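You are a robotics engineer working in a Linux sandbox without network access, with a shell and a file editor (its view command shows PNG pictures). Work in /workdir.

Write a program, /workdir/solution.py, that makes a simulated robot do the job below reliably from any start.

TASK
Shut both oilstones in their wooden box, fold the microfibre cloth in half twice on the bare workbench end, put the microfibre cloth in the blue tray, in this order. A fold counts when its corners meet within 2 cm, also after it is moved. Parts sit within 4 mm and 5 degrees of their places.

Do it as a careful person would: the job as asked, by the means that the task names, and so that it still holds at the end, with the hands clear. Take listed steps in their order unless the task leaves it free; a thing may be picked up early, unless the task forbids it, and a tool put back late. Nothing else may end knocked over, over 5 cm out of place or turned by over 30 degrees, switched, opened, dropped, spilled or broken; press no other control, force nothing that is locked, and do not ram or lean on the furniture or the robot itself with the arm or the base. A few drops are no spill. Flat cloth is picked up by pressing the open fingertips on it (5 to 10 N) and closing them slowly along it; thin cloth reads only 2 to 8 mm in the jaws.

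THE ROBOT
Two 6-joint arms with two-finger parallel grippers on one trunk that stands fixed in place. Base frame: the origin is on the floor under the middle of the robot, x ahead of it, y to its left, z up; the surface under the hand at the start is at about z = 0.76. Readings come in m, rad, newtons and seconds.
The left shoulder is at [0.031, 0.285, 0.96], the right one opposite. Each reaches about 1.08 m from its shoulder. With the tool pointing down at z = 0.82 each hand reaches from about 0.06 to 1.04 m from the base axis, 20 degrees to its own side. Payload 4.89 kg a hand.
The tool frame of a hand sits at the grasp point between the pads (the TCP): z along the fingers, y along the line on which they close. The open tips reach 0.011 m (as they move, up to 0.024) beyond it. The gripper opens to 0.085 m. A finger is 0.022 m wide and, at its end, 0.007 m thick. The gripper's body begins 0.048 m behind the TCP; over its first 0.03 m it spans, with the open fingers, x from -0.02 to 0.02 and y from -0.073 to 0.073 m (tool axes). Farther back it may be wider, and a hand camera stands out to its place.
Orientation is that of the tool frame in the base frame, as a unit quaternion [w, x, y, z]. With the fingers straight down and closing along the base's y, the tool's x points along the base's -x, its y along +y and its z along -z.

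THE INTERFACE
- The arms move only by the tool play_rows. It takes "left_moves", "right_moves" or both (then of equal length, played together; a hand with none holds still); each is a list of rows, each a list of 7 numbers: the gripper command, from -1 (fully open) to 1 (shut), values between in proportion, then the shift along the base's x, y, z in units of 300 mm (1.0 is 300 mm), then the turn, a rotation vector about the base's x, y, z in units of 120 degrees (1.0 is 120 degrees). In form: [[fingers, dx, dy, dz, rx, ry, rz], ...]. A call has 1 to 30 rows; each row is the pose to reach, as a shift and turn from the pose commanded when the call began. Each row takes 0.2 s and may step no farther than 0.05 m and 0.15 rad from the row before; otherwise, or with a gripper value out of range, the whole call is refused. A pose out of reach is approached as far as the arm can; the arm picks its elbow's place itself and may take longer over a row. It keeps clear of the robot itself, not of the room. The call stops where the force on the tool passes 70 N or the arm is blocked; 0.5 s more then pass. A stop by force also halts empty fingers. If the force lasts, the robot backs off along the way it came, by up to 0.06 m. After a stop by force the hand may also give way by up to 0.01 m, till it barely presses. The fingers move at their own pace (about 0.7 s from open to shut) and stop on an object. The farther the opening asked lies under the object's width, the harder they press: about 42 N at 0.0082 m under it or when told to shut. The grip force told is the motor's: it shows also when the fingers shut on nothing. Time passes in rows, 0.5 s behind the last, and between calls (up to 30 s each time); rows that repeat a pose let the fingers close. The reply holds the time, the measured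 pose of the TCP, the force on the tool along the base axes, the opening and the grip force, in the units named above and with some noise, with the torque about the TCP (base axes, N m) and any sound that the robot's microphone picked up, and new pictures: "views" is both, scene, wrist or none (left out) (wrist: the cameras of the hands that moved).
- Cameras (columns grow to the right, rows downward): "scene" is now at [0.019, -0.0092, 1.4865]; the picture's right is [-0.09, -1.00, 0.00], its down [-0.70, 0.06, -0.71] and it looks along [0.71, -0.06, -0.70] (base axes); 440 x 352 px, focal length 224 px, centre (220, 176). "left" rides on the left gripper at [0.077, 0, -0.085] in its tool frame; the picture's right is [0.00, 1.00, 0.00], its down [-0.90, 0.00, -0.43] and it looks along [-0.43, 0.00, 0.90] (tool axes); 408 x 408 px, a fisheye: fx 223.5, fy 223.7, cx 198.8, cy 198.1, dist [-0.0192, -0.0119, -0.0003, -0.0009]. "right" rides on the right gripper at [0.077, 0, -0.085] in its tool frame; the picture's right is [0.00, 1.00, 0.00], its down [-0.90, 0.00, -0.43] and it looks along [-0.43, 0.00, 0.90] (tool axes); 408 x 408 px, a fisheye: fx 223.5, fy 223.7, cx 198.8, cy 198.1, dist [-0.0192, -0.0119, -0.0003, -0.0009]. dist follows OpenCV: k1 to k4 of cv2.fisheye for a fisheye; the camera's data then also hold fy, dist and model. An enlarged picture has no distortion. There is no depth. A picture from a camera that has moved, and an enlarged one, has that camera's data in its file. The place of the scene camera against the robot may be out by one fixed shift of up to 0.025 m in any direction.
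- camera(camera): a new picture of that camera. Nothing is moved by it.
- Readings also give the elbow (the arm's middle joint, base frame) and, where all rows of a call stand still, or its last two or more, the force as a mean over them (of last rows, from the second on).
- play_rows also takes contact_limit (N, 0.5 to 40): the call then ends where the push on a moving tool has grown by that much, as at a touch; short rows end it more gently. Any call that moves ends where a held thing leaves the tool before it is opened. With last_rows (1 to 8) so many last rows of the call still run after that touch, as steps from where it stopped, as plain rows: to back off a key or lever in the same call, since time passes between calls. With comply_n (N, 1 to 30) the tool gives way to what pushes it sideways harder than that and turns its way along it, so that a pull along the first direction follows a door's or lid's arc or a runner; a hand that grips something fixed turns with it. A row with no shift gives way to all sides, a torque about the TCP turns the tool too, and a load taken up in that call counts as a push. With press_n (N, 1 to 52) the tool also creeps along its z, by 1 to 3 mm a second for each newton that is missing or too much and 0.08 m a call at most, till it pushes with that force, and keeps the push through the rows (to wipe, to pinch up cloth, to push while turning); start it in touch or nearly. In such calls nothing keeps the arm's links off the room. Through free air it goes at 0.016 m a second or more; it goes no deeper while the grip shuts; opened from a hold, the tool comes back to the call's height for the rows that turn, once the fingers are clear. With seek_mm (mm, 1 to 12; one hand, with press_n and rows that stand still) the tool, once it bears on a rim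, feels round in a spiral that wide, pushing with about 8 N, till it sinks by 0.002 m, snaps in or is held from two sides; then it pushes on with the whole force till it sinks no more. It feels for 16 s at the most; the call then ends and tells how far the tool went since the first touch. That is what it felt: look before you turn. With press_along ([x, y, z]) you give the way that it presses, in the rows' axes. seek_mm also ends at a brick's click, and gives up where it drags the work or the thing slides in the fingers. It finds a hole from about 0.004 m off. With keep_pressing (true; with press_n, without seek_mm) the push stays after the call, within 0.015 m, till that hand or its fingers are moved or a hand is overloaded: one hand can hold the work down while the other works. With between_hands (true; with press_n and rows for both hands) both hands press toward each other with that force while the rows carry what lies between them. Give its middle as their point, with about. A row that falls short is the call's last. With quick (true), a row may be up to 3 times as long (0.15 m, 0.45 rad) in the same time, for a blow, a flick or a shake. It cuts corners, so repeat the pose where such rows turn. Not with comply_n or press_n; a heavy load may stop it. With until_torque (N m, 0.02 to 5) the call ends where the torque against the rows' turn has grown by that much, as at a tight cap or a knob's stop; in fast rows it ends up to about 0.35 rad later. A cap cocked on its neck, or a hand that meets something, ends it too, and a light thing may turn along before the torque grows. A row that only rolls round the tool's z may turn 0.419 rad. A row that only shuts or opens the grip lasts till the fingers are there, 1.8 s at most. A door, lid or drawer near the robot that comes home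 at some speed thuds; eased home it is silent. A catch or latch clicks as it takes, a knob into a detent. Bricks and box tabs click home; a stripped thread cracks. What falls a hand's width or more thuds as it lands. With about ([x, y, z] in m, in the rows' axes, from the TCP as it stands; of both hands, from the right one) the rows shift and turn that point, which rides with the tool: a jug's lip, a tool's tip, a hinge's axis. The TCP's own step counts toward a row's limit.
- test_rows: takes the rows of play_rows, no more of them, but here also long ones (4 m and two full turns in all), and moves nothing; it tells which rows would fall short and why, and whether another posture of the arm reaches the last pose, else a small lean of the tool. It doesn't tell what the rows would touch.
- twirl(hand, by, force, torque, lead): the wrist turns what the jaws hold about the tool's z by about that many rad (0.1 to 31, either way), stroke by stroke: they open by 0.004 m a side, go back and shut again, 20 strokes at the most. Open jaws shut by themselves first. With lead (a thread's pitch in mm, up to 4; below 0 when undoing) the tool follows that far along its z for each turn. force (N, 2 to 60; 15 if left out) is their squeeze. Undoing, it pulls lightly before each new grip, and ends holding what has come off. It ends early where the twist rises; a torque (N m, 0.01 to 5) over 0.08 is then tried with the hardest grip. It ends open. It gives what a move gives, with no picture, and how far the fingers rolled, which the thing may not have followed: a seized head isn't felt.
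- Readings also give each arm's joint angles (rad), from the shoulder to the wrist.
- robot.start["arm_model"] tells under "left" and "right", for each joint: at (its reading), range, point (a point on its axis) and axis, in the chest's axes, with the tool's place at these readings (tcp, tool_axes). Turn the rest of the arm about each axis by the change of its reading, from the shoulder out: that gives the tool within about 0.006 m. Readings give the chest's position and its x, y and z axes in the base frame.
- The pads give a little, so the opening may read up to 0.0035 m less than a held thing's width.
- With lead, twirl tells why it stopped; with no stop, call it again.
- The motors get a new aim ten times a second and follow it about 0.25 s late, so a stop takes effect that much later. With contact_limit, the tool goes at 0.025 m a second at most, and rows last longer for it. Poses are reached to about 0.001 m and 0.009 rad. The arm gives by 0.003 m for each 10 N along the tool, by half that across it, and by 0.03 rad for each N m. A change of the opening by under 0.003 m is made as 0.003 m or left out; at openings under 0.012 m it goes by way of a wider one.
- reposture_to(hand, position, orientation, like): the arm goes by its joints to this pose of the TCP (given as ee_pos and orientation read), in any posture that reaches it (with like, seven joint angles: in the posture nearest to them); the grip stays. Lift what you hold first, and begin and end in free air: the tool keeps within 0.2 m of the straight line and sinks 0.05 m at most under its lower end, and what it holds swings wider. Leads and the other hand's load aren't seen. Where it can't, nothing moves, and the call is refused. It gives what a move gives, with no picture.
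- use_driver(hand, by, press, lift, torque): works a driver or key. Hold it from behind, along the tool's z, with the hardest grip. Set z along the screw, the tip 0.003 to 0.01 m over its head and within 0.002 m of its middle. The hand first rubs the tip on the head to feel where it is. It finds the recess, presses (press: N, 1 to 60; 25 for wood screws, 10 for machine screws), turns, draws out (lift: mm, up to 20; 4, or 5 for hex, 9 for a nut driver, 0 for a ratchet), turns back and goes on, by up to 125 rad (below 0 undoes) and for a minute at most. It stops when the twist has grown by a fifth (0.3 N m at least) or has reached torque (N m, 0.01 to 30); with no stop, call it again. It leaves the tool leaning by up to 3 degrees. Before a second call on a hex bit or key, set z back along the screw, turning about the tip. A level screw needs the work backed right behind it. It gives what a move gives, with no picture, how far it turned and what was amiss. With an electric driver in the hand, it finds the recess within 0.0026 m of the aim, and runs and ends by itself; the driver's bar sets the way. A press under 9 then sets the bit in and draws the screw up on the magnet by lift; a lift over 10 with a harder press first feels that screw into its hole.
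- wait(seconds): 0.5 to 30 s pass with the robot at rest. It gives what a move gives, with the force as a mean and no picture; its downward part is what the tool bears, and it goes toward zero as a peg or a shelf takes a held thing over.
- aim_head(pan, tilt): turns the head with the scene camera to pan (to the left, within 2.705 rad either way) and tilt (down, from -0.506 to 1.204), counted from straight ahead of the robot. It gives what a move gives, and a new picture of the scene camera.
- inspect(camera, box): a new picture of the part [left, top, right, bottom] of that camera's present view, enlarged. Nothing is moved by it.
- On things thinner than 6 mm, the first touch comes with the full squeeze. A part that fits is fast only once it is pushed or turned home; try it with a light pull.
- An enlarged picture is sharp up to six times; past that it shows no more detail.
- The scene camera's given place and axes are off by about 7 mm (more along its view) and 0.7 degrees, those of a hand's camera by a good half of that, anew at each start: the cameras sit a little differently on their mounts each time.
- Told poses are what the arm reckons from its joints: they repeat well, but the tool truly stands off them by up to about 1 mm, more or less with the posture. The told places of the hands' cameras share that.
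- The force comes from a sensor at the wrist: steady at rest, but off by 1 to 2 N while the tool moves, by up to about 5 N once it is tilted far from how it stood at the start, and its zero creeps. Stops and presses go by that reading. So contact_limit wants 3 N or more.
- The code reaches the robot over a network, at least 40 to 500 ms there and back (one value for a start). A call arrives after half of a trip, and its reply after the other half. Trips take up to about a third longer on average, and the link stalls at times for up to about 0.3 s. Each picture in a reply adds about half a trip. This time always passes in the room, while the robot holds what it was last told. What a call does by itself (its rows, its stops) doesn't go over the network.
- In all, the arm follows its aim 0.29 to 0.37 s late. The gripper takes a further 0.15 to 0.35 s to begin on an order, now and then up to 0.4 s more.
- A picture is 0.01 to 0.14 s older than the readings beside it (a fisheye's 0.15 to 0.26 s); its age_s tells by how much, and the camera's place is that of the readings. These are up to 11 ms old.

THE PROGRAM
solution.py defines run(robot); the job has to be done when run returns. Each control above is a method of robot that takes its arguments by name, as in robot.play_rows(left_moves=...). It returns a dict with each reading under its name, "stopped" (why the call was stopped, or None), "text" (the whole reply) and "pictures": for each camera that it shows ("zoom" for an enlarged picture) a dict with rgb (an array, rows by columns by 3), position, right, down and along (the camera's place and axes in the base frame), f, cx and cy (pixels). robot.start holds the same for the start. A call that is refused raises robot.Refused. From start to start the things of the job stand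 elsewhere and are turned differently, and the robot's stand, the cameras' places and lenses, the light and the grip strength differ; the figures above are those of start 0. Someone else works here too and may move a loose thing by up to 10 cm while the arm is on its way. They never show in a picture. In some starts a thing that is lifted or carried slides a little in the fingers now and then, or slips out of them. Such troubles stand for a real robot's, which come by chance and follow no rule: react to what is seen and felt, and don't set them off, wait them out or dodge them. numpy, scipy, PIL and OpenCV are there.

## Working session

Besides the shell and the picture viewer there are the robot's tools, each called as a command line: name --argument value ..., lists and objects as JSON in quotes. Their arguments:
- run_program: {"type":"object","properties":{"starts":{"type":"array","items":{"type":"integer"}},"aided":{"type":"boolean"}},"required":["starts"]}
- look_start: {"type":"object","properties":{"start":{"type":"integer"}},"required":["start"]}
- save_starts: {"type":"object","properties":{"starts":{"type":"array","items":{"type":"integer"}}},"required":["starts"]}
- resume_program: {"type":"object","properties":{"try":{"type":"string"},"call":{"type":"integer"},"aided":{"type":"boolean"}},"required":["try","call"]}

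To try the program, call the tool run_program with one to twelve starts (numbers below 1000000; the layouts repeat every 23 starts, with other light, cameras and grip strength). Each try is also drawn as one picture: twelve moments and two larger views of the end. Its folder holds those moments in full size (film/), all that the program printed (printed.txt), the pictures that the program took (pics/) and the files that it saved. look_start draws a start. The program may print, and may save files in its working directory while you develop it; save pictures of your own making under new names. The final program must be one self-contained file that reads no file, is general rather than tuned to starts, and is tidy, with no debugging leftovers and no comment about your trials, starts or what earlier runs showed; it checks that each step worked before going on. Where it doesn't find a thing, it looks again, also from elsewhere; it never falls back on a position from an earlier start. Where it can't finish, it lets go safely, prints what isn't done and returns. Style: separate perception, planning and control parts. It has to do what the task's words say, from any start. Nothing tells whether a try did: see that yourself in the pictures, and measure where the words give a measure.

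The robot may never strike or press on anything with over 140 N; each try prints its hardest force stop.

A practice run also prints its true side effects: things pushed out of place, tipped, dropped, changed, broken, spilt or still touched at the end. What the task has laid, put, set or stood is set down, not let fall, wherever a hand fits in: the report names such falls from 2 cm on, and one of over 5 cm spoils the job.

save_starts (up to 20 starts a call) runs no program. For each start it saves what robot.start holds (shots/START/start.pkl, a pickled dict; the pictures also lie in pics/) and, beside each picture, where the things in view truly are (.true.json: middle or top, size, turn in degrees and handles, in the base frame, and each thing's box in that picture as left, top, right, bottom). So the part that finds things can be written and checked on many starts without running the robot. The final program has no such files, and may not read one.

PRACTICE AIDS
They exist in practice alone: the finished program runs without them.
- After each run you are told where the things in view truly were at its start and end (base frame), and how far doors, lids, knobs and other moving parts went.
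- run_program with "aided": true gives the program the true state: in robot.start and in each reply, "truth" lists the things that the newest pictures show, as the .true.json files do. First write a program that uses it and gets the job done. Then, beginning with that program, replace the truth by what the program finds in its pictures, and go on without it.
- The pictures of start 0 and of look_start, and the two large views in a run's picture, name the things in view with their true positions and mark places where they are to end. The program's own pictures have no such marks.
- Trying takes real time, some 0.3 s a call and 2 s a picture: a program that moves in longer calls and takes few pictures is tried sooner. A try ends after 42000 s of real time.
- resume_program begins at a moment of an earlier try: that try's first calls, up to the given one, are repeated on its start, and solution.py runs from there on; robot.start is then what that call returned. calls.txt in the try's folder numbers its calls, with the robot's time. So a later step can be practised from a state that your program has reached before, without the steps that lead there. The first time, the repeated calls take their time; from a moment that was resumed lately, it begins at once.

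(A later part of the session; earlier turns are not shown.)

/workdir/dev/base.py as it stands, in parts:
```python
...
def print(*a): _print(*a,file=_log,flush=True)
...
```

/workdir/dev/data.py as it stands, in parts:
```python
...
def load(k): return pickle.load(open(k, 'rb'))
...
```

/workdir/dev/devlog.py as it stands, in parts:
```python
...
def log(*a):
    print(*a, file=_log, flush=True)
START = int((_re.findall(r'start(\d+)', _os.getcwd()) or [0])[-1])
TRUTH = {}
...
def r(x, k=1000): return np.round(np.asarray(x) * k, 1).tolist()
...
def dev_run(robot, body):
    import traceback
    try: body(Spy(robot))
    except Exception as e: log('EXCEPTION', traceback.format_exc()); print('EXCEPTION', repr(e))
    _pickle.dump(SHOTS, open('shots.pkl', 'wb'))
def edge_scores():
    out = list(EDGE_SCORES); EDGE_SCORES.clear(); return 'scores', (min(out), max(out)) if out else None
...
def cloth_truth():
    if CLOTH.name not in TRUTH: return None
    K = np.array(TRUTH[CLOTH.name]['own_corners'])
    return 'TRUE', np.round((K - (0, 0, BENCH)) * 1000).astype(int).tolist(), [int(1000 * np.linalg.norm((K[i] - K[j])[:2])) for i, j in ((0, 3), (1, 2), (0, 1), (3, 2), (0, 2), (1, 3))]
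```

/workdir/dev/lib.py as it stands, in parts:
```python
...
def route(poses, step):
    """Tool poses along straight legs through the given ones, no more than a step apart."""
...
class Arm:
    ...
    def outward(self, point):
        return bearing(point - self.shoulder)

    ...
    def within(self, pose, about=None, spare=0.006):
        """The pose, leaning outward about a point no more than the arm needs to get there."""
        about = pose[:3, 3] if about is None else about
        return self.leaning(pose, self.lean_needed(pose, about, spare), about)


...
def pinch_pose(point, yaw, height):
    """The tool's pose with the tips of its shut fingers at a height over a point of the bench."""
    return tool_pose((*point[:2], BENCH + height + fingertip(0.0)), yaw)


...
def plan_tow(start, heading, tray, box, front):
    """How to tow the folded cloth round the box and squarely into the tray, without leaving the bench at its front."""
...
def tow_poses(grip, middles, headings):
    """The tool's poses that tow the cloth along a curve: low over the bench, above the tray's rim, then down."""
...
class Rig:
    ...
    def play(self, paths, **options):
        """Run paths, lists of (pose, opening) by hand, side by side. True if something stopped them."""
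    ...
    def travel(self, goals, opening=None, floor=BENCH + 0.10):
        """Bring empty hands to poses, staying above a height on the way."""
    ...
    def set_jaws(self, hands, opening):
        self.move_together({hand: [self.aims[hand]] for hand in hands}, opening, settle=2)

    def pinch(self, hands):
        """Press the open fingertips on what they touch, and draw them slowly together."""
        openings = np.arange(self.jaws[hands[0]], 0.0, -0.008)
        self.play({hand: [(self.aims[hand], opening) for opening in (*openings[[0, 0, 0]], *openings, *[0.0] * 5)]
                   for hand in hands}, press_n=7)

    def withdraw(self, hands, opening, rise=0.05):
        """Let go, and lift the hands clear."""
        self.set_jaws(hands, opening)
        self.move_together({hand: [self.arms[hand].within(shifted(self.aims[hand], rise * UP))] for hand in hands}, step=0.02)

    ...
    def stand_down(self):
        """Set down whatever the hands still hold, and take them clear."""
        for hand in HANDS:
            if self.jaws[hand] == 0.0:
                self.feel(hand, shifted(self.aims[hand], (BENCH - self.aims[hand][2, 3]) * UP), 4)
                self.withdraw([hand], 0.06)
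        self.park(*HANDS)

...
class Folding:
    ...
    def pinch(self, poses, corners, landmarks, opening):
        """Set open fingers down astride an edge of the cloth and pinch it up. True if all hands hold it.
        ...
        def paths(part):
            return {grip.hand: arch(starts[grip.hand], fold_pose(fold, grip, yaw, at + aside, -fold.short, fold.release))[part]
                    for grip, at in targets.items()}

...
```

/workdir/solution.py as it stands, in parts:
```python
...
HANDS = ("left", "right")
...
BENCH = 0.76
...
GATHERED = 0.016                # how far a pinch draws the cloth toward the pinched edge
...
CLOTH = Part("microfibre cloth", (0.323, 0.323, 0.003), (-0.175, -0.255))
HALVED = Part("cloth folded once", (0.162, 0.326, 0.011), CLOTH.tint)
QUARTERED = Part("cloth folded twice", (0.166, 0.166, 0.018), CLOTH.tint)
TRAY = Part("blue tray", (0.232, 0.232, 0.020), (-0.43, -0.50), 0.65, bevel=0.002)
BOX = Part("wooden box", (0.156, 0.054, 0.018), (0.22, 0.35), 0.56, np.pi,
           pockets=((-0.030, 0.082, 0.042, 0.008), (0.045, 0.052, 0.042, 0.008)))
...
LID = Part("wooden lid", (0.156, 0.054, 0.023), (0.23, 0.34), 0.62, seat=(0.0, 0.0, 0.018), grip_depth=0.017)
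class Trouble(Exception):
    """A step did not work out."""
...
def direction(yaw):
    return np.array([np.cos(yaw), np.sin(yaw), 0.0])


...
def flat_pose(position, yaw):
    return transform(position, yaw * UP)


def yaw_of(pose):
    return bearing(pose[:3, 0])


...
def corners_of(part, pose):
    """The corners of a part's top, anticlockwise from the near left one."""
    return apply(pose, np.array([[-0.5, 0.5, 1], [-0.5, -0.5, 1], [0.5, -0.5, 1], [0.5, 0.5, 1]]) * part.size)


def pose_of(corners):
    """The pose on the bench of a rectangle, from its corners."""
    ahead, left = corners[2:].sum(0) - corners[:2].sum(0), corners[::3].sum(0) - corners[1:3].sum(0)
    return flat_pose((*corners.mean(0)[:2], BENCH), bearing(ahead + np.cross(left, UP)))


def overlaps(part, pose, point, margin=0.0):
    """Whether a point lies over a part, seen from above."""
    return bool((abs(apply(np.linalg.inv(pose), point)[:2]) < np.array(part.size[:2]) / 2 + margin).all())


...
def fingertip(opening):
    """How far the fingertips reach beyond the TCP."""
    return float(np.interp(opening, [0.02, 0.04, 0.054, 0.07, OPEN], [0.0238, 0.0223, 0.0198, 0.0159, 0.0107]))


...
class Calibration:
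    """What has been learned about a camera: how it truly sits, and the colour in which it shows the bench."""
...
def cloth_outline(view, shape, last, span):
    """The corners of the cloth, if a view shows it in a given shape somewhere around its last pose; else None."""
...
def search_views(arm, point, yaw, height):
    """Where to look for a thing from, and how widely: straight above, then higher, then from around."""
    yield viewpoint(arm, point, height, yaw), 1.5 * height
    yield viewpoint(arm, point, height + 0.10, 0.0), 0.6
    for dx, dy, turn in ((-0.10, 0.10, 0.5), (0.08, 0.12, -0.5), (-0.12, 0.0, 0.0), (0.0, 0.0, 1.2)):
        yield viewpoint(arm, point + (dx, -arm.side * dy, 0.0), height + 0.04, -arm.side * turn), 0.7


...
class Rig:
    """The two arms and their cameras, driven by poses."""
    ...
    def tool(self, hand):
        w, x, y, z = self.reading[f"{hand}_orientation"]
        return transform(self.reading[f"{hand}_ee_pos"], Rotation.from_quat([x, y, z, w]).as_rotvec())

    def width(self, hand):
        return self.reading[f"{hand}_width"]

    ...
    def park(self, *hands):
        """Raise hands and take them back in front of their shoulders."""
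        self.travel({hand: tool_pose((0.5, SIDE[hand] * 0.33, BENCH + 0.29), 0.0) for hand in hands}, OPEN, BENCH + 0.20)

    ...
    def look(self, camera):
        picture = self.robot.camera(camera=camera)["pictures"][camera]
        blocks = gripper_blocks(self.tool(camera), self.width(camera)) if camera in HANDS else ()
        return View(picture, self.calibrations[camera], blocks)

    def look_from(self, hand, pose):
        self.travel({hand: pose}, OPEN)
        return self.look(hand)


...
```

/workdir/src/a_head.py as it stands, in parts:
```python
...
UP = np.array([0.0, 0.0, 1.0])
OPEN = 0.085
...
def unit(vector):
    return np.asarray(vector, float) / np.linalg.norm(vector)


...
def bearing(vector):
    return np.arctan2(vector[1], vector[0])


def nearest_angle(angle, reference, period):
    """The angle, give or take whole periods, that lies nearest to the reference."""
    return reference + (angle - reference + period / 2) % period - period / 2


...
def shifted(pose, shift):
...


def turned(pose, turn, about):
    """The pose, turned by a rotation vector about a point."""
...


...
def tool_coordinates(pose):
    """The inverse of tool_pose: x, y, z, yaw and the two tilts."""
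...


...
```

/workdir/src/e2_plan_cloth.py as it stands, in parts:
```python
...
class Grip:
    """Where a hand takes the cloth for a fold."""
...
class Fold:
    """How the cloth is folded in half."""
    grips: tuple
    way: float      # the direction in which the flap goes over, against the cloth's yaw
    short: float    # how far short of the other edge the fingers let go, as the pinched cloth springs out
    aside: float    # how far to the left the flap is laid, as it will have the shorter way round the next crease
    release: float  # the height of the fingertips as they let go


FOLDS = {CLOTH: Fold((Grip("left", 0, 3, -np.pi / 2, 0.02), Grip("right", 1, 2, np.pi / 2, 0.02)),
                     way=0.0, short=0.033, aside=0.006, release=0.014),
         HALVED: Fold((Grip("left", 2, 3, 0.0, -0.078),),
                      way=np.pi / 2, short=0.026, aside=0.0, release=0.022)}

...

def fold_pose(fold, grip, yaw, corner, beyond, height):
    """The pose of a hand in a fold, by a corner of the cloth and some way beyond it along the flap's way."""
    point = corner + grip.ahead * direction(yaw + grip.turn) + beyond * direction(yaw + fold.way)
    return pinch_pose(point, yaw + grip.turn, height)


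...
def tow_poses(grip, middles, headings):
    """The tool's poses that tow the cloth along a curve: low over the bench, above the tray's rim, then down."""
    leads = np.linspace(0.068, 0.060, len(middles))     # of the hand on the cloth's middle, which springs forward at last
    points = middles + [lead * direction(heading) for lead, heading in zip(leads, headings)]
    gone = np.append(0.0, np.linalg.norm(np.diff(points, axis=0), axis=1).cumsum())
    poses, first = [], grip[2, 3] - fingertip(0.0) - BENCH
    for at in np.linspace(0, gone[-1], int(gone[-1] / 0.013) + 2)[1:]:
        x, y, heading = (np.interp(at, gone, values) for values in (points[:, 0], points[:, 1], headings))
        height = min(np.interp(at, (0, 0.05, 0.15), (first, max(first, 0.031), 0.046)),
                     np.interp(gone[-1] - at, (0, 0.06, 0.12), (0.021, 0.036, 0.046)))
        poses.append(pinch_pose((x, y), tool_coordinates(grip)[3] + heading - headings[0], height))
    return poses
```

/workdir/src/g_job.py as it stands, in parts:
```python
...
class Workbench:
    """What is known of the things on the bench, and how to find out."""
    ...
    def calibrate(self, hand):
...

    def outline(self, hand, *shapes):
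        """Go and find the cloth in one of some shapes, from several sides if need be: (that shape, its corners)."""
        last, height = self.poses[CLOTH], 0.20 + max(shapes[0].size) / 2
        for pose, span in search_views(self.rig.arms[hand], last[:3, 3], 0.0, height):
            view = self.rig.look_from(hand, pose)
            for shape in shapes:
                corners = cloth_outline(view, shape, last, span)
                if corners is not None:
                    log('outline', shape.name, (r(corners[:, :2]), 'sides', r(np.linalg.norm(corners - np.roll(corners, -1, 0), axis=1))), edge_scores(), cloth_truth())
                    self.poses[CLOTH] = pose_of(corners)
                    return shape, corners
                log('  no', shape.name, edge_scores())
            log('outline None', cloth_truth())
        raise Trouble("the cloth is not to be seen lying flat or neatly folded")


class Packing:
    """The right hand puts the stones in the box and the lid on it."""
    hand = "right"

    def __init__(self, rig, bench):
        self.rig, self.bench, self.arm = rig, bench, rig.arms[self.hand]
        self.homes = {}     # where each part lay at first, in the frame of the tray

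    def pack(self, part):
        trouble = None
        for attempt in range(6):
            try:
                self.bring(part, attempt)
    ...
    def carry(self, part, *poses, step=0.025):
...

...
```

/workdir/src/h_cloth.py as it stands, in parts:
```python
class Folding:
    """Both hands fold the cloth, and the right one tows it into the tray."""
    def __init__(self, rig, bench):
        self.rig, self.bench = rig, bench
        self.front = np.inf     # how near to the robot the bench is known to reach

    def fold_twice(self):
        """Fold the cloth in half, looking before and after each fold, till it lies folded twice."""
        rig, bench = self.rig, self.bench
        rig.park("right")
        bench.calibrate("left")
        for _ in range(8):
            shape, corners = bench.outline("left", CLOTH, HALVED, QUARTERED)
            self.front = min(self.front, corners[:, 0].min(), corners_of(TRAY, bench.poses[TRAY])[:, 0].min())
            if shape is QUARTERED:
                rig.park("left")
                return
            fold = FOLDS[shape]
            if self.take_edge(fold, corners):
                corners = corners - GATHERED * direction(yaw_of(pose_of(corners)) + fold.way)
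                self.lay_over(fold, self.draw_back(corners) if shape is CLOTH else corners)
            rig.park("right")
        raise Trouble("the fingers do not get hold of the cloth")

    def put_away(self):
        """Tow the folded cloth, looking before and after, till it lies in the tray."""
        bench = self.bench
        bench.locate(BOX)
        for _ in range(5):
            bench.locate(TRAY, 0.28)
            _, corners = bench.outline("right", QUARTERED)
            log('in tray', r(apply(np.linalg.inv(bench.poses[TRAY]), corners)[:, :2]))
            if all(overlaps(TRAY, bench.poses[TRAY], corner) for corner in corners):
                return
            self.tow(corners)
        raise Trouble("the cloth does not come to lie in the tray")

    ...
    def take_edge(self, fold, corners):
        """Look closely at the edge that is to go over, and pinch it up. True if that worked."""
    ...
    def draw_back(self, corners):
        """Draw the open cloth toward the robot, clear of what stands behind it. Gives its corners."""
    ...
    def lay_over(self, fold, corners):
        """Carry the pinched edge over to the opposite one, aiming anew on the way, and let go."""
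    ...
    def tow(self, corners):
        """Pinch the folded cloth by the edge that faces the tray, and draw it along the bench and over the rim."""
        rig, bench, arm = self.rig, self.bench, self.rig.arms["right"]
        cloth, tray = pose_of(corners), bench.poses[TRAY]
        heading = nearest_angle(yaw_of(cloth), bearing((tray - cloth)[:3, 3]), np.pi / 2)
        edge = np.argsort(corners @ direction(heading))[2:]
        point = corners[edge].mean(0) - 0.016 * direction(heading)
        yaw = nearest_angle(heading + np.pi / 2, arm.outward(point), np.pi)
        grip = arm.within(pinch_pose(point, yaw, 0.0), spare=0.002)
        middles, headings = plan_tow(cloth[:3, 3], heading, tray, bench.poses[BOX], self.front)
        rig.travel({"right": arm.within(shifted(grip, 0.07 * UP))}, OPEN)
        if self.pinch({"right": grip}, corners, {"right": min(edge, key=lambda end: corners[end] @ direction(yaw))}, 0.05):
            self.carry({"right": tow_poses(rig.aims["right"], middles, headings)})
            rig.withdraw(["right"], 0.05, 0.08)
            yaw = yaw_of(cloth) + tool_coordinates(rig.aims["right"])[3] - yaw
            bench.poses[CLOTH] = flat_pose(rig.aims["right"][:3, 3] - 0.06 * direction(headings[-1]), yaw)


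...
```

```bash
cd /workdir; python - <<'E'
p='src/h_cloth.py'; s=open(p).read()
a=s.index('        rig.park("right")\n        bench.calibrate("left")'); b=s.index('    def put_away')
s=s[:a]+'''        rig.park("right")
        bench.calibrate("left")
        shapes = (CLOTH,)
        for _ in range(8):
            shape, corners = bench.outline("left", *shapes)
            self.front = min(self.front, corners[:, 0].min(), corners_of(TRAY, bench.poses[TRAY])[:, 0].min())
            if shape is QUARTERED:
                rig.park("left")
                return
            fold, shapes = FOLDS[shape], (shape,)
            if self.take_edge(fold, corners):
                corners = corners - GATHERED * direction(yaw_of(pose_of(corners)) + fold.way)
                self.lay_over(fold, self.draw_back(corners) if shape is CLOTH else corners)
                shapes = shape, fold.result
            rig.park("right")
        raise Trouble("the fingers do not get hold of the cloth")

'''+s[b:]
s=s.replace("            if all(overlaps(TRAY, bench.poses[TRAY], corner) for corner in corners):","            if overlaps(TRAY, bench.poses[TRAY], corners.mean(0), -QUARTERED.size[0] / 2):")
open(p,'w').write(s)
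p='src/e2_plan_cloth.py'; s=open(p).read()
s=s.replace('''    grips: tuple
''','''    result: Part
    grips: tuple
''').replace('Fold((Grip("left", 0','Fold(HALVED, (Grip("left", 0').replace('Fold((Grip("left", 2','Fold(QUARTERED, (Grip("left", 2')
open(p,'w').write(s)
p='src/g_job.py'; s=open(p).read()
a=s.index('    def outline(self'); b=s.index('class Packing')
s=s[:a]+'''    def outline(self, hand, *shapes):
        """Go and find the cloth in one of some shapes, with the other hand's camera if need be: (shape, corners)."""
        found = self.search_cloth(hand, shapes)
        if not found:
            other, = set(HANDS) - {hand}
            self.rig.park(hand)
            found = self.search_cloth(other, shapes)
            self.rig.park(other)
        if not found:
            raise Trouble("the cloth is not to be seen lying flat or neatly folded")
        self.poses[CLOTH] = pose_of(found[1])
        return found

    def search_cloth(self, hand, shapes):
        last, height = self.poses[CLOTH], 0.20 + max(shapes[0].size) / 2
        for pose, span in search_views(self.rig.arms[hand], last[:3, 3], 0.0, height):
            view = self.rig.look_from(hand, pose)
            for shape in shapes:
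                corners = cloth_outline(view, shape, last, span)
                if corners is not None:
                    log('outline', shape.name, (r(corners[:, :2]), 'sides', r(np.linalg.norm(corners - np.roll(corners, -1, 0), axis=1))), edge_scores(), cloth_truth())
                    return shape, corners
                log('  no', shape.name, edge_scores())
            log('outline None', cloth_truth())
        return None


'''+s[b:]
open(p,'w').write(s)
E
cat > dev/mkres.py <<'E'
# builds a solution that resumes after the folds: mkres.py 'override code' run ...
import sys,re,pickle,glob,numpy as np
state={}
for run in sys.argv[2:]:
    S=pickle.load(open(f'/workdir/runs/{run}/shots.pkl','rb')); T=open(f'/workdir/runs/{run}/log.txt').read()
    n=int(re.search(r'STEP fold the cloth twice (\d+)',T)[1]); d=[d for d in S if d['cam']=='right' and d['n']>n][0]
    tr=d['truth']; box=[x for x in S if x['n']<n and x['cam']=='right' and 'wooden box' in x['truth']][-1]['truth']['wooden box']
    tray=tr.get('blue tray')
    state[int(run.split('start')[1])]=dict(mount=d['mount'].tolist(),wood=d['wood'].tolist(),box=(box['centre'],box['yaw']),tray=(tray['centre'],tray['yaw']),cloth=tr['microfibre cloth']['centre'],front=min(c[0] for c in S[0]['truth']['microfibre cloth']['own_corners']))
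    print(run,n)
src=''.join(open(f).read() for f in sorted(glob.glob('/workdir/src/*.py')))+open('/workdir/dev/devlog.py').read()
src+=f'STATE={state!r}\n'+open(sys.argv[1]).read()+'''
def offsets(C):
    K=np.array(TRUTH[CLOTH.name]['own_corners'])[:,:2]; P=pose_of(C); v=(K[3]-C.mean(0)[:2])@P[:2,:2]
    q=int(np.round((np.arctan2(v[1],v[0])-np.pi/4)/(np.pi/2))); R=flat_pose((0,0,0),yaw_of(P)+q*np.pi/2)[:2,:2]
    return np.round((K[:3]-K[3])@R*1000).astype(int).tolist()
def body(robot):
    s=STATE[START]; rig=Rig(robot); rig.calibrations['right']=Calibration(np.array(s['mount']),np.array(s['wood']))
    bench=Workbench(rig); bench.load=(LID,); f=Folding(rig,bench)
    for part,(c,y) in ((BOX,s['box']),(TRAY,s['tray']),(CLOTH,(s['cloth'],0))): bench.poses[part]=flat_pose((*c[:2],BENCH),np.radians(y))
    f.front=min(s['front'],corners_of(TRAY,bench.poses[TRAY])[:,0].min())
    _,C=bench.outline('right',QUARTERED); a=offsets(C); carry=f.carry
    def spy(paths):
        rig.look('right'); print('pinched',r(rig.width('right')),offsets(C),'z',r(rig.tool('right')[2,3]-fingertip(0)-BENCH)); return carry(paths)
    f.carry=spy; print('before',a); f.tow(C)
    _,C=bench.outline('right',QUARTERED); print('after',offsets(C),'middle',r(np.array(TRUTH[CLOTH.name]['centre'])[:2]-bench.poses[TRAY][:2,3]))
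def run(robot): dev_run(robot, body)
'''
open('/workdir/solution.py','w').write(src)
E
echo > dev/v0.py; python dev/mkres.py dev/v0.py 024_start27 023_start59 023_start65; python -c "import solution"; rm -f log.txt
```

```text
024_start27 123
023_start59 112
023_start65 110
```

```bash
cd /workdir; cat > dev/v1.py <<'E'
def _pinch(self, hands):
    hand = hands[0]; first = self.jaws[hand]; aim = self.aims[hand]
    inward = np.sign(aim[1, 1]) * aim[:3, 1]
    openings = np.arange(first, 0.0, -0.008)
    seq = [*openings[[0, 0, 0]], *openings, *[0.0] * 5]
    lag = [first] + seq[:-1]
    self.play({hand: [(shifted(aim, inward * (first - max(l, 0.011)) / 2), o) for o, l in zip(seq, lag)]}, press_n=7)
Rig.pinch = _pinch
E
python dev/mkres.py dev/v1.py 024_start27 023_start59 023_start65; python -c "import solution"; rm -f log.txt
```

```text
024_start27 123
023_start59 112
023_start65 110
```

resume_program --try "024_start27" --call 123 --aided true

```text
start 27: the program ran to its end; ended at 304 s after 14 calls; force stops 0; side effects: none; picture: runs/025_start27/film.png
truly, at the start (base frame, m): wooden box middle [0.941, -0.167, 0.769], turned -3.0 degrees; long oilstone middle [0.821, -0.322, 0.776], turned -173.0 degrees; short oilstone middle [0.718, -0.333, 0.776], turned -173.0 degrees; wooden lid middle [0.785, -0.426, 0.775], turned -177.0 degrees; microfibre cloth middle [0.787, 0.144, 0.763], its own corners [[0.62, 0.312, 0.763], [0.621, -0.011, 0.764], [0.944, -0.017, 0.763], [0.943, 0.306, 0.765]], 100% lying open; bare workbench end top [0.81, -0.09, 0.76], turned -90.0 degrees; hone tray top [0.775, -0.377, 0.764], turned -175.0 degrees; blue tray middle [0.775, -0.377, 0.77], turned -175.0 degrees
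truly, at the end (base frame, m): wooden box middle [0.942, -0.167, 0.769], turned -3.0 degrees; long oilstone middle [0.912, -0.165, 0.78], turned 178.0 degrees; short oilstone middle [0.986, -0.168, 0.78], turned 178.0 degrees; wooden lid middle [0.942, -0.166, 0.789], turned 178.0 degrees; microfibre cloth middle [0.772, -0.379, 0.777], its own corners [[0.838, -0.293, 0.774], [0.836, -0.287, 0.78], [0.843, -0.299, 0.788], [0.835, -0.286, 0.769]], 26% lying open; bare workbench end top [0.81, -0.09, 0.76], turned -90.0 degrees; hone tray top [0.775, -0.377, 0.764], turned -175.0 degrees; blue tray middle [0.775, -0.377, 0.77], turned -175.0 degrees
truly, parts that move: charger clip jaw turns from 0 (shut) to 22 (open) degrees: -0 at the start, -0 to -0 on the way, -0 at the end
before [[1, 4], [-1, 9], [2, -2]]
pinched 9.6 [[1, 4], [0, 10], [2, -2]] z 10.4
after [[2, -7], [1, -1], [6, -14]] middle [-3.0, -2.0]
```

resume_program --try "023_start59" --call 112 --aided true

```text
start 59: the program ran to its end; ended at 267 s after 14 calls; force stops 0; side effects: none; picture: runs/026_start59/film.png
truly, at the start (base frame, m): wooden box middle [0.906, -0.226, 0.769], turned 65.0 degrees; long oilstone middle [0.59, -0.268, 0.776], turned -84.0 degrees; short oilstone middle [0.6, -0.37, 0.776], turned -84.0 degrees; wooden lid middle [0.694, -0.305, 0.775], turned -88.0 degrees; microfibre cloth middle [0.76, 0.131, 0.763], its own corners [[0.569, 0.271, 0.763], [0.62, -0.048, 0.764], [0.94, -0.003, 0.763], [0.889, 0.315, 0.765]], 100% lying open; bare workbench end top [0.71, -0.04, 0.76], turned -90.0 degrees; hone tray top [0.644, -0.314, 0.764], turned -86.0 degrees; blue tray middle [0.644, -0.314, 0.77], turned -86.0 degrees; charger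 clip jaw middle [0.81, 0.42, 0.772], turned to -0.0 degrees (shut 0.0, open 22.0); charger clip middle [0.811, 0.417, 0.766], turned -80.0 degrees
truly, at the end (base frame, m): wooden box middle [0.907, -0.226, 0.769], turned 65.0 degrees; long oilstone middle [0.894, -0.253, 0.78], turned -115.0 degrees; short oilstone middle [0.925, -0.186, 0.78], turned 65.0 degrees; wooden lid middle [0.907, -0.226, 0.789], turned -115.0 degrees; microfibre cloth middle [0.638, -0.311, 0.777], its own corners [[0.713, -0.232, 0.774], [0.714, -0.228, 0.783], [0.716, -0.236, 0.788], [0.706, -0.224, 0.768]], 26% lying open; bare workbench end top [0.71, -0.04, 0.76], turned -90.0 degrees; hone tray top [0.644, -0.314, 0.764], turned -86.0 degrees; blue tray middle [0.644, -0.314, 0.77], turned -86.0 degrees; charger clip jaw middle [0.81, 0.42, 0.772], turned to -0.0 degrees (shut 0.0, open 22.0); charger clip middle [0.811, 0.417, 0.766], turned -80.0 degrees; charger lead middle [0.782, 0.533, 0.786]
truly, parts that move: charger clip jaw turns from 0 (shut) to 22 (open) degrees: -0 at the start, -0 to -0 on the way, -0 at the end
before [[2, 5], [2, 12], [2, 5]]
pinched 10.1 [[2, 6], [3, 11], [3, 4]] z 11.9
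after [[7, -8], [8, -4], [9, -12]] middle [-6.0, 3.0]
```

```bash
cd /workdir; cat > dev/v2.py <<'E'
def probe(rig, tag):
    rig.look('right'); K = np.array(TRUTH[CLOTH.name]['own_corners']); tool = rig.tool('right')
    back = unit((K.mean(0) - tool[:3, 3]) * (1, 1, 0)); way = np.sign(tool[1, 1]) * tool[:3, 1]
    print(tag, 'hand', r(tool[:2, 3]), 'h', r(tool[2, 3] - fingertip(0) - BENCH), 'behind', r((K - tool[:3, 3]) @ way), 'z', r(K[:, 2] - BENCH))
def _carry(self, paths):
    path = paths['right']
    for k in range(0, len(path), 4):
        self.rig.play({'right': [(self.rig.arms['right'].within(p, spare=0.002), 0.0) for p in path[k:k + 4]]})
        probe(self.rig, k)
    self.rig.set_jaws(['right'], 0.05); probe(self.rig, 'open')
    return True
Folding.carry = _carry
E
python dev/mkres.py dev/v2.py 024_start27 023_start59 023_start65; python -c "import solution"; rm -f log.txt
```

```text
024_start27 123
023_start59 112
023_start65 110
```

resume_program --try "023_start59" --call 112 --aided true

```text
start 59: the program ran to its end; ended at 278 s after 34 calls; force stops 0; side effects: none; picture: runs/027_start59/film.png
truly, at the start (base frame, m): wooden box middle [0.906, -0.226, 0.769], turned 65.0 degrees; long oilstone middle [0.59, -0.268, 0.776], turned -84.0 degrees; short oilstone middle [0.6, -0.37, 0.776], turned -84.0 degrees; wooden lid middle [0.694, -0.305, 0.775], turned -88.0 degrees; microfibre cloth middle [0.76, 0.131, 0.763], its own corners [[0.569, 0.271, 0.763], [0.62, -0.048, 0.764], [0.94, -0.003, 0.763], [0.889, 0.315, 0.765]], 100% lying open; bare workbench end top [0.71, -0.04, 0.76], turned -90.0 degrees; hone tray top [0.644, -0.314, 0.764], turned -86.0 degrees; blue tray middle [0.644, -0.314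, 0.77], turned -86.0 degrees; charger clip jaw middle [0.81, 0.42, 0.772], turned to -0.0 degrees (shut 0.0, open 22.0); charger clip middle [0.811, 0.417, 0.766], turned -80.0 degrees
truly, at the end (base frame, m): wooden box middle [0.907, -0.226, 0.769], turned 65.0 degrees; wooden lid middle [0.907, -0.226, 0.789], turned -115.0 degrees; microfibre cloth middle [0.64, -0.314, 0.777], its own corners [[0.714, -0.234, 0.774], [0.716, -0.231, 0.783], [0.718, -0.239, 0.789], [0.708, -0.227, 0.768]], 26% lying open; bare workbench end top [0.71, -0.04, 0.76], turned -90.0 degrees; hone tray top [0.644, -0.314, 0.764], turned -86.0 degrees; blue tray middle [0.644, -0.314, 0.77], turned -86.0 degrees; charger clip jaw middle [0.81, 0.42, 0.772], turned to -0.0 degrees (shut 0.0, open 22.0); charger clip middle [0.811, 0.417, 0.766], turned -80.0 degrees; charger lead middle [0.782, 0.533, 0.786]
truly, parts that move: charger clip jaw turns from 0 (shut) to 22 (open) degrees: -0 at the start, -0 to -0 on the way, -0 at the end
before [[2, 5], [2, 12], [2, 5]]
pinched 10.3 [[2, 5], [3, 11], [2, 3]] z 12.0
0 hand [665.7, 76.0] h 27.6 behind [117.9, 123.7, 115.8, 113.2] z [10.0, 19.0, 25.0, 4.0]
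4 hand [663.7, 26.3] h 38.9 behind [115.2, 120.2, 113.2, 110.2] z [10.0, 19.0, 25.0, 4.0]
8 hand [658.9, -25.7] h 46.3 behind [112.4, 117.4, 110.3, 108.3] z [10.0, 19.0, 25.0, 4.0]
12 hand [654.7, -76.7] h 46.2 behind [113.4, 118.4, 110.3, 108.2] z [10.0, 19.0, 25.0, 4.0]
16 hand [649.2, -128.8] h 45.9 behind [112.6, 117.7, 110.6, 108.4] z [10.0, 19.0, 25.0, 4.0]
20 hand [645.4, -180.2] h 46.1 behind [114.3, 119.5, 111.4, 110.1] z [10.0, 19.0, 25.0, 4.0]
24 hand [642.3, -231.6] h 45.9 behind [115.2, 119.3, 111.2, 119.0] z [10.0, 18.0, 24.0, 4.0]
28 hand [640.9, -284.0] h 40.9 behind [109.7, 111.8, 101.9, 118.5] z [30.0, 39.0, 44.0, 23.0]
32 hand [643.1, -335.4] h 30.8 behind [118.6, 121.6, 113.6, 125.6] z [14.0, 23.0, 29.0, 8.0]
36 hand [648.5, -373.7] h 21.5 behind [121.7, 124.6, 116.6, 129.1] z [15.0, 23.0, 29.0, 8.0]
open hand [648.5, -373.9] h 21.5 behind [134.9, 137.8, 129.7, 142.3] z [14.0, 23.0, 29.0, 8.0]
after [[6, -7], [8, -4], [10, -12]] middle [-4.0, 0.0]
```

```bash
cd /workdir; cat > dev/v3.py <<'E'
TILT, INSET, OPENING, FORCE = 0.14, 0.016, 0.05, 7
def _tow(self, corners):
    rig, bench, arm = self.rig, self.bench, self.rig.arms["right"]
    cloth, tray = pose_of(corners), bench.poses[TRAY]
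    heading = nearest_angle(yaw_of(cloth), bearing((tray - cloth)[:3, 3]), np.pi / 2)
    edge = np.argsort(corners @ direction(heading))[2:]
    point = corners[edge].mean(0) - INSET * direction(heading)
    yaw = nearest_angle(heading + np.pi / 2, arm.outward(point), np.pi)
    grip = arm.within(turned(pinch_pose(point, yaw, 0.0), TILT * direction(heading + np.pi / 2), point), spare=0.002)
    middles, headings = plan_tow(cloth[:3, 3], heading, tray, bench.poses[BOX], self.front)
    rig.travel({"right": arm.within(shifted(grip, 0.07 * UP))}, OPEN)
    if self.pinch({"right": grip}, corners, {"right": min(edge, key=lambda end: corners[end] @ direction(yaw))}, OPENING):
        poses = tow_poses(rig.aims["right"], middles, headings)
        self.carry({"right": route([rig.aims["right"], poses[0]], 0.015) + poses[1:]})
        rig.withdraw(["right"], 0.05, 0.08)
        yaw = yaw_of(cloth) + tool_coordinates(rig.aims["right"])[3] - yaw
        bench.poses[CLOTH] = flat_pose(rig.aims["right"][:3, 3] - 0.06 * direction(headings[-1]), yaw)
Folding.tow = _tow
def _pinch(self, hands):
    openings = np.arange(self.jaws[hands[0]], 0.0, -0.008)
    self.play({hand: [(self.aims[hand], opening) for opening in (*openings[[0, 0, 0]], *openings, *[0.0] * 5)] for hand in hands}, press_n=FORCE)
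Rig.pinch = _pinch
E
python dev/mkres.py dev/v3.py 024_start27 023_start59 023_start65; python -c "import solution"; rm -f log.txt
```

```text
024_start27 123
023_start59 112
023_start65 110
```

resume_program --try "023_start59" --call 112 --aided true

```text
start 59: the program ran to its end; ended at 269 s after 14 calls; force stops 0; side effects: none; picture: runs/028_start59/film.png
truly, at the start (base frame, m): wooden box middle [0.906, -0.226, 0.769], turned 65.0 degrees; long oilstone middle [0.59, -0.268, 0.776], turned -84.0 degrees; short oilstone middle [0.6, -0.37, 0.776], turned -84.0 degrees; wooden lid middle [0.694, -0.305, 0.775], turned -88.0 degrees; microfibre cloth middle [0.76, 0.131, 0.763], its own corners [[0.569, 0.271, 0.763], [0.62, -0.048, 0.764], [0.94, -0.003, 0.763], [0.889, 0.315, 0.765]], 100% lying open; bare workbench end top [0.71, -0.04, 0.76], turned -90.0 degrees; hone tray top [0.644, -0.314, 0.764], turned -86.0 degrees; blue tray middle [0.644, -0.314, 0.77], turned -86.0 degrees; charger clip jaw middle [0.81, 0.42, 0.772], turned to -0.0 degrees (shut 0.0, open 22.0); charger clip middle [0.811, 0.417, 0.766], turned -80.0 degrees
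truly, at the end (base frame, m): wooden box middle [0.907, -0.226, 0.769], turned 65.0 degrees; wooden lid middle [0.907, -0.226, 0.789], turned -115.0 degrees; microfibre cloth middle [0.637, -0.32, 0.777], its own corners [[0.708, -0.235, 0.774], [0.709, -0.229, 0.782], [0.712, -0.238, 0.788], [0.703, -0.238, 0.767]], 27% lying open; bare workbench end top [0.71, -0.04, 0.76], turned -90.0 degrees; hone tray top [0.644, -0.314, 0.764], turned -86.0 degrees; blue tray middle [0.644, -0.314, 0.77], turned -86.0 degrees; charger clip jaw middle [0.81, 0.42, 0.772], turned to -0.0 degrees (shut 0.0, open 22.0); charger clip middle [0.811, 0.417, 0.766], turned -80.0 degrees; charger lead middle [0.782, 0.533, 0.786]
truly, parts that move: charger clip jaw turns from 0 (shut) to 22 (open) degrees: -0 at the start, -0 to -0 on the way, -0 at the end
before [[2, 5], [2, 12], [2, 5]]
pinched 11.5 [[2, 6], [3, 11], [2, 3]] z 9.8
after [[5, 3], [7, 9], [9, -1]] middle [-7.0, -6.0]
```

resume_program --try "024_start27" --call 123 --aided true

```text
start 27: the program ran to its end; ended at 305 s after 14 calls; force stops 0; side effects: none; picture: runs/029_start27/film.png
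truly, at the start (base frame, m): wooden box middle [0.941, -0.167, 0.769], turned -3.0 degrees; long oilstone middle [0.821, -0.322, 0.776], turned -173.0 degrees; short oilstone middle [0.718, -0.333, 0.776], turned -173.0 degrees; wooden lid middle [0.785, -0.426, 0.775], turned -177.0 degrees; microfibre cloth middle [0.787, 0.144, 0.763], its own corners [[0.62, 0.312, 0.763], [0.621, -0.011, 0.764], [0.944, -0.017, 0.763], [0.943, 0.306, 0.765]], 100% lying open; bare workbench end top [0.81, -0.09, 0.76], turned -90.0 degrees; hone tray top [0.775, -0.377, 0.764], turned -175.0 degrees; blue tray middle [0.775, -0.377, 0.77], turned -175.0 degrees
truly, at the end (base frame, m): wooden box middle [0.942, -0.167, 0.769], turned -3.0 degrees; wooden lid middle [0.942, -0.166, 0.789], turned 178.0 degrees; microfibre cloth middle [0.775, -0.387, 0.777], its own corners [[0.846, -0.305, 0.774], [0.844, -0.298, 0.78], [0.85, -0.308, 0.787], [0.842, -0.296, 0.769]], 26% lying open; bare workbench end top [0.81, -0.09, 0.76], turned -90.0 degrees; hone tray top [0.775, -0.377, 0.764], turned -175.0 degrees; blue tray middle [0.775, -0.377, 0.77], turned -175.0 degrees
truly, parts that move: charger clip jaw turns from 0 (shut) to 22 (open) degrees: -0 at the start, -0 to -0 on the way, -0 at the end
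before [[1, 4], [-1, 9], [2, -2]]
pinched 11.2 [[1, 3], [0, 9], [2, -3]] z 8.7
after [[3, -9], [2, -2], [7, -13]] middle [0.0, -10.0]
```

```bash
cd /workdir; sed -i '1s/.*/TILT, INSET, OPENING, FORCE = 0.21, 0.018, 0.056, 8/' dev/v3.py; python dev/mkres.py dev/v3.py 024_start27 023_start59 023_start65 023_start52 >/dev/null; python -c "import solution"; rm -f log.txt; grep -h "touch right" runs/02[89]_*/log.txt
```

```text
  touch right 9.0
  touch right 8.1
```

resume_program --try "024_start27" --call 123 --aided true

```text
start 27: the program ran to its end; ended at 305 s after 14 calls; force stops 0; side effects: none; picture: runs/030_start27/film.png
truly, at the start (base frame, m): wooden box middle [0.941, -0.167, 0.769], turned -3.0 degrees; long oilstone middle [0.821, -0.322, 0.776], turned -173.0 degrees; short oilstone middle [0.718, -0.333, 0.776], turned -173.0 degrees; wooden lid middle [0.785, -0.426, 0.775], turned -177.0 degrees; microfibre cloth middle [0.787, 0.144, 0.763], its own corners [[0.62, 0.312, 0.763], [0.621, -0.011, 0.764], [0.944, -0.017, 0.763], [0.943, 0.306, 0.765]], 100% lying open; bare workbench end top [0.81, -0.09, 0.76], turned -90.0 degrees; hone tray top [0.775, -0.377, 0.764], turned -175.0 degrees; blue tray middle [0.775, -0.377, 0.77], turned -175.0 degrees
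truly, at the end (base frame, m): wooden box middle [0.942, -0.167, 0.769], turned -3.0 degrees; wooden lid middle [0.942, -0.166, 0.789], turned 178.0 degrees; microfibre cloth middle [0.772, -0.39, 0.777], its own corners [[0.836, -0.3, 0.774], [0.833, -0.293, 0.779], [0.839, -0.303, 0.788], [0.835, -0.303, 0.768]], 27% lying open; bare workbench end top [0.81, -0.09, 0.76], turned -90.0 degrees; hone tray top [0.775, -0.377, 0.764], turned -175.0 degrees; blue tray middle [0.775, -0.377, 0.77], turned -175.0 degrees
truly, parts that move: charger clip jaw turns from 0 (shut) to 22 (open) degrees: -0 at the start, -0 to -0 on the way, -0 at the end
before [[1, 4], [-1, 9], [2, -2]]
pinched 12.0 [[1, 4], [0, 9], [1, -3]] z 7.4
after [[2, 3], [0, 10], [4, -1]] middle [-3.0, -13.0]
```

resume_program --try "023_start65" --call 110 --aided true

```text
start 65: the program ran to its end; ended at 267 s after 14 calls; force stops 0; side effects: none; picture: runs/031_start65/film.png
truly, at the start (base frame, m): wooden box middle [0.934, -0.26, 0.769], turned 37.0 degrees; long oilstone middle [0.644, -0.32, 0.776], turned -87.0 degrees; short oilstone middle [0.647, -0.423, 0.776], turned -87.0 degrees; wooden lid middle [0.745, -0.364, 0.775], turned -91.0 degrees; microfibre cloth middle [0.782, 0.094, 0.763], its own corners [[0.627, 0.272, 0.763], [0.607, -0.051, 0.764], [0.929, -0.076, 0.763], [0.949, 0.246, 0.765]], 100% lying open; bare workbench end top [0.76, -0.09, 0.76], turned -90.0 degrees; hone tray top [0.695, -0.37, 0.764], turned -89.0 degrees; blue tray middle [0.695, -0.37, 0.77], turned -89.0 degrees
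truly, at the end (base frame, m): wooden box middle [0.933, -0.261, 0.769], turned 37.0 degrees; long oilstone middle [0.91, -0.279, 0.78], turned -143.0 degrees; short oilstone middle [0.969, -0.234, 0.78], turned 37.0 degrees; wooden lid middle [0.934, -0.261, 0.789], turned -144.0 degrees; microfibre cloth middle [0.687, -0.381, 0.777], its own corners [[0.765, -0.304, 0.771], [0.765, -0.294, 0.775], [0.766, -0.298, 0.786], [0.763, -0.311, 0.767]], 27% lying open; bare workbench end top [0.76, -0.09, 0.76], turned -90.0 degrees; hone tray top [0.695, -0.37, 0.764], turned -89.0 degrees; blue tray middle [0.695, -0.37, 0.77], turned -89.0 degrees
truly, parts that move: charger clip jaw turns from 0 (shut) to 22 (open) degrees: -0 at the start, -0 to -0 on the way, -0 at the end
before [[1, 7], [1, 15], [0, 14]]
pinched 12.9 [[1, 7], [1, 15], [-1, 11]] z 8.0
after [[2, 7], [2, 17], [3, 13]] middle [-8.0, -11.0]
```

```bash
cd /workdir; python - <<'E'
p='src/h_cloth.py'; s=open(p).read()
a=s.index('        point = corners[edge].mean(0) - 0.016'); 
s=s[:a]+'''        point = corners[edge].mean(0) - 0.018 * direction(heading)
        yaw = nearest_angle(heading + np.pi / 2, arm.outward(point), np.pi)
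        grip = arm.within(scoop_pose(point, yaw, heading), spare=0.002)
        landmark = min(edge, key=lambda end: corners[end] @ direction(yaw))
        middles, headings = plan_tow(cloth[:3, 3], heading, tray, bench.poses[BOX], self.front)
        rig.travel({"right": arm.within(shifted(grip, 0.07 * UP))}, OPEN)
        if self.pinch({"right": grip}, corners, {"right": landmark}, 0.056):
            self.carry({"right": tow_poses(rig.aims["right"], middles, headings)})
            rig.withdraw(["right"], 0.05, 0.08)
            yaw = yaw_of(cloth) + tool_coordinates(rig.aims["right"])[3] - yaw
            bench.poses[CLOTH] = flat_pose(rig.aims["right"][:3, 3] - 0.052 * direction(headings[-1]), yaw)
'''+s[s.index('\n\ndef run(robot)'):]
open(p,'w').write(s)
p='src/e2_plan_cloth.py'; s=open(p).read()
s=s.replace('short=0.026, aside=0.0','short=0.029, aside=0.0')
s=s.replace('''def fold_pose(''','''def scoop_pose(point, yaw, heading):
    """A pinch on a thick edge that faces along a heading, tilted so that the outer finger gets the lowest layer too."""
    return turned(pinch_pose(point, yaw, 0.0), 0.21 * direction(heading + np.pi / 2), point)


def fold_pose(''')
s=s.replace("np.linspace(0.068, 0.060, len(middles))","np.linspace(0.065, 0.052, len(middles))")
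s=s.replace("headings[0], height))\n    return poses","headings[0], height))\n    return route([grip, poses[0]], 0.015) + poses[1:]")
open(p,'w').write(s)
E
python dev/mkres.py dev/v0.py 024_start27 023_start59 023_start65 023_start52 021_start14; python -c "import solution"; rm -f log.txt
```

```text
024_start27 123
023_start59 112
023_start65 110
023_start52 141
021_start14 112
```

resume_program --try "024_start27" --call 123 --aided true

```text
start 27: the program ran to its end; ended at 305 s after 14 calls; force stops 0; side effects: none; picture: runs/032_start27/film.png
truly, at the start (base frame, m): wooden box middle [0.941, -0.167, 0.769], turned -3.0 degrees; long oilstone middle [0.821, -0.322, 0.776], turned -173.0 degrees; short oilstone middle [0.718, -0.333, 0.776], turned -173.0 degrees; wooden lid middle [0.785, -0.426, 0.775], turned -177.0 degrees; microfibre cloth middle [0.787, 0.144, 0.763], its own corners [[0.62, 0.312, 0.763], [0.621, -0.011, 0.764], [0.944, -0.017, 0.763], [0.943, 0.306, 0.765]], 100% lying open; bare workbench end top [0.81, -0.09, 0.76], turned -90.0 degrees; hone tray top [0.775, -0.377, 0.764], turned -175.0 degrees; blue tray middle [0.775, -0.377, 0.77], turned -175.0 degrees
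truly, at the end (base frame, m): wooden box middle [0.942, -0.167, 0.769], turned -3.0 degrees; wooden lid middle [0.942, -0.166, 0.789], turned 178.0 degrees; microfibre cloth middle [0.77, -0.382, 0.777], its own corners [[0.834, -0.292, 0.774], [0.831, -0.285, 0.78], [0.836, -0.294, 0.787], [0.834, -0.295, 0.768]], 27% lying open; bare workbench end top [0.81, -0.09, 0.76], turned -90.0 degrees; hone tray top [0.775, -0.377, 0.764], turned -175.0 degrees; blue tray middle [0.775, -0.377, 0.77], turned -175.0 degrees
truly, parts that move: charger clip jaw turns from 0 (shut) to 22 (open) degrees: -0 at the start, -0 to -0 on the way, -0 at the end
before [[1, 4], [-1, 9], [2, -2]]
pinched 12.0 [[1, 3], [0, 9], [1, -3]] z 7.1
after [[1, 3], [-1, 10], [2, 1]] middle [-5.0, -5.0]
```

```bash
cd /workdir; python - <<'E'
p='src/h_cloth.py'; s=open(p).read()
a=s.index('        shapes = (CLOTH,)\n'); b=s.index('    def put_away')
s=s[:a]+'''        shape, corners = bench.outline("left", CLOTH)
        self.front = min(corners[:, 0].min(), corners_of(TRAY, bench.poses[TRAY])[:, 0].min())
        for _ in range(8):
            fold, shapes = FOLDS[shape], [shape]
            if self.take_edge(fold, corners):
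                shapes.append(fold.result)
                corners = corners - GATHERED * direction(yaw_of(pose_of(corners)) + fold.way)
                try:
                    self.lay_over(fold, self.draw_back(corners) if shape is CLOTH else corners)
                except Trouble:
                    log('TROUBLE cloth lost')
                    rig.stand_down()
            rig.park("right")
            shape, corners = bench.outline("left", *shapes)
            if shape is QUARTERED:
                rig.park("left")
                return
        raise Trouble("the cloth does not stay in the fingers")

'''+s[b:]
s=s.replace("        self.front = np.inf     # how near to the robot the bench is known to reach","        self.front = None       # how near to the robot the bench is known to reach")
open(p,'w').write(s)
E
grep -B9 -A10 "did not get hold" runs/023_start52/log.txt | cut -c1-190
```

```text
[14 right t=27.7]
spot wooden box 0.7 0.0 [911.7, -178.0, 760.0] -89.9 0.0 moved 0.4 ERR ([0.7, -0.0, 0.0], 0.1, 0) 
STEP find the things 14 27.7
[16 right t=32.7]
spot blue tray 0.89 0.0 [645.7, -317.4, 760.0] 3.3 0.0 moved 12.8 ERR ([0.7, -1.4, 0.0], 0.3, 0) 
spot long oilstone 0.87 0.0 [593.2, -269.4, 764.0] 95.2 0.0 moved 65.9 ERR ([1.2, -0.4, 0.0], 0.2, 0) 
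[18 right t=37.2]
spot long oilstone 0.71 0.1 [592.6, -269.0, 764.0] 94.9 0.0 moved 0.7 ERR ([0.6, 0.0, 0.0], -0.1, 0) 
take long oilstone lean 0.0 yaws [94.9, 90.2] spare 28.3
TROUBLE the fingers did not get hold of the long oilstone
[24 right t=47.8]
spot blue tray 0.89 0.0 [645.8, -317.4, 760.0] 3.2 0.0 moved 0.1 ERR ([0.8, -1.4, 0.0], 0.2, 0) 
spot long oilstone 0.78 0.0 [563.2, -266.9, 764.0] 96.5 0.0 moved 29.5 ERR ([1.2, 0.1, 0.0], 0.5, 0) 
[26 right t=52.8]
spot long oilstone 0.83 0.1 [562.6, -266.7, 764.0] 96.3 0.0 moved 0.6 ERR ([0.6, 0.3, 0.0], 0.3, 0) 
take long oilstone lean 0.0 yaws [96.3, 90.2] spare 28.3
[32 right t=64.1]
   held 0.79 [0.8, 0.3, -2.8] [-0.0, -2.6, 0.0] ERR ([0.5, 0.7, -1.3], 0.3, 2)
spot wooden box 0.66 0.1 [911.3, -178.0, 760.0] -89.5 0.0 moved 0.4 ERR ([0.3, -0.0, 0.0], 0.5, 0) 
  over [0.1, -0.4, -0.3, -3.4, 2.0, -1.2] extra tilt 0.0 TRUE ([0.0, 0.0, 20.0], 0.0, 1)
```

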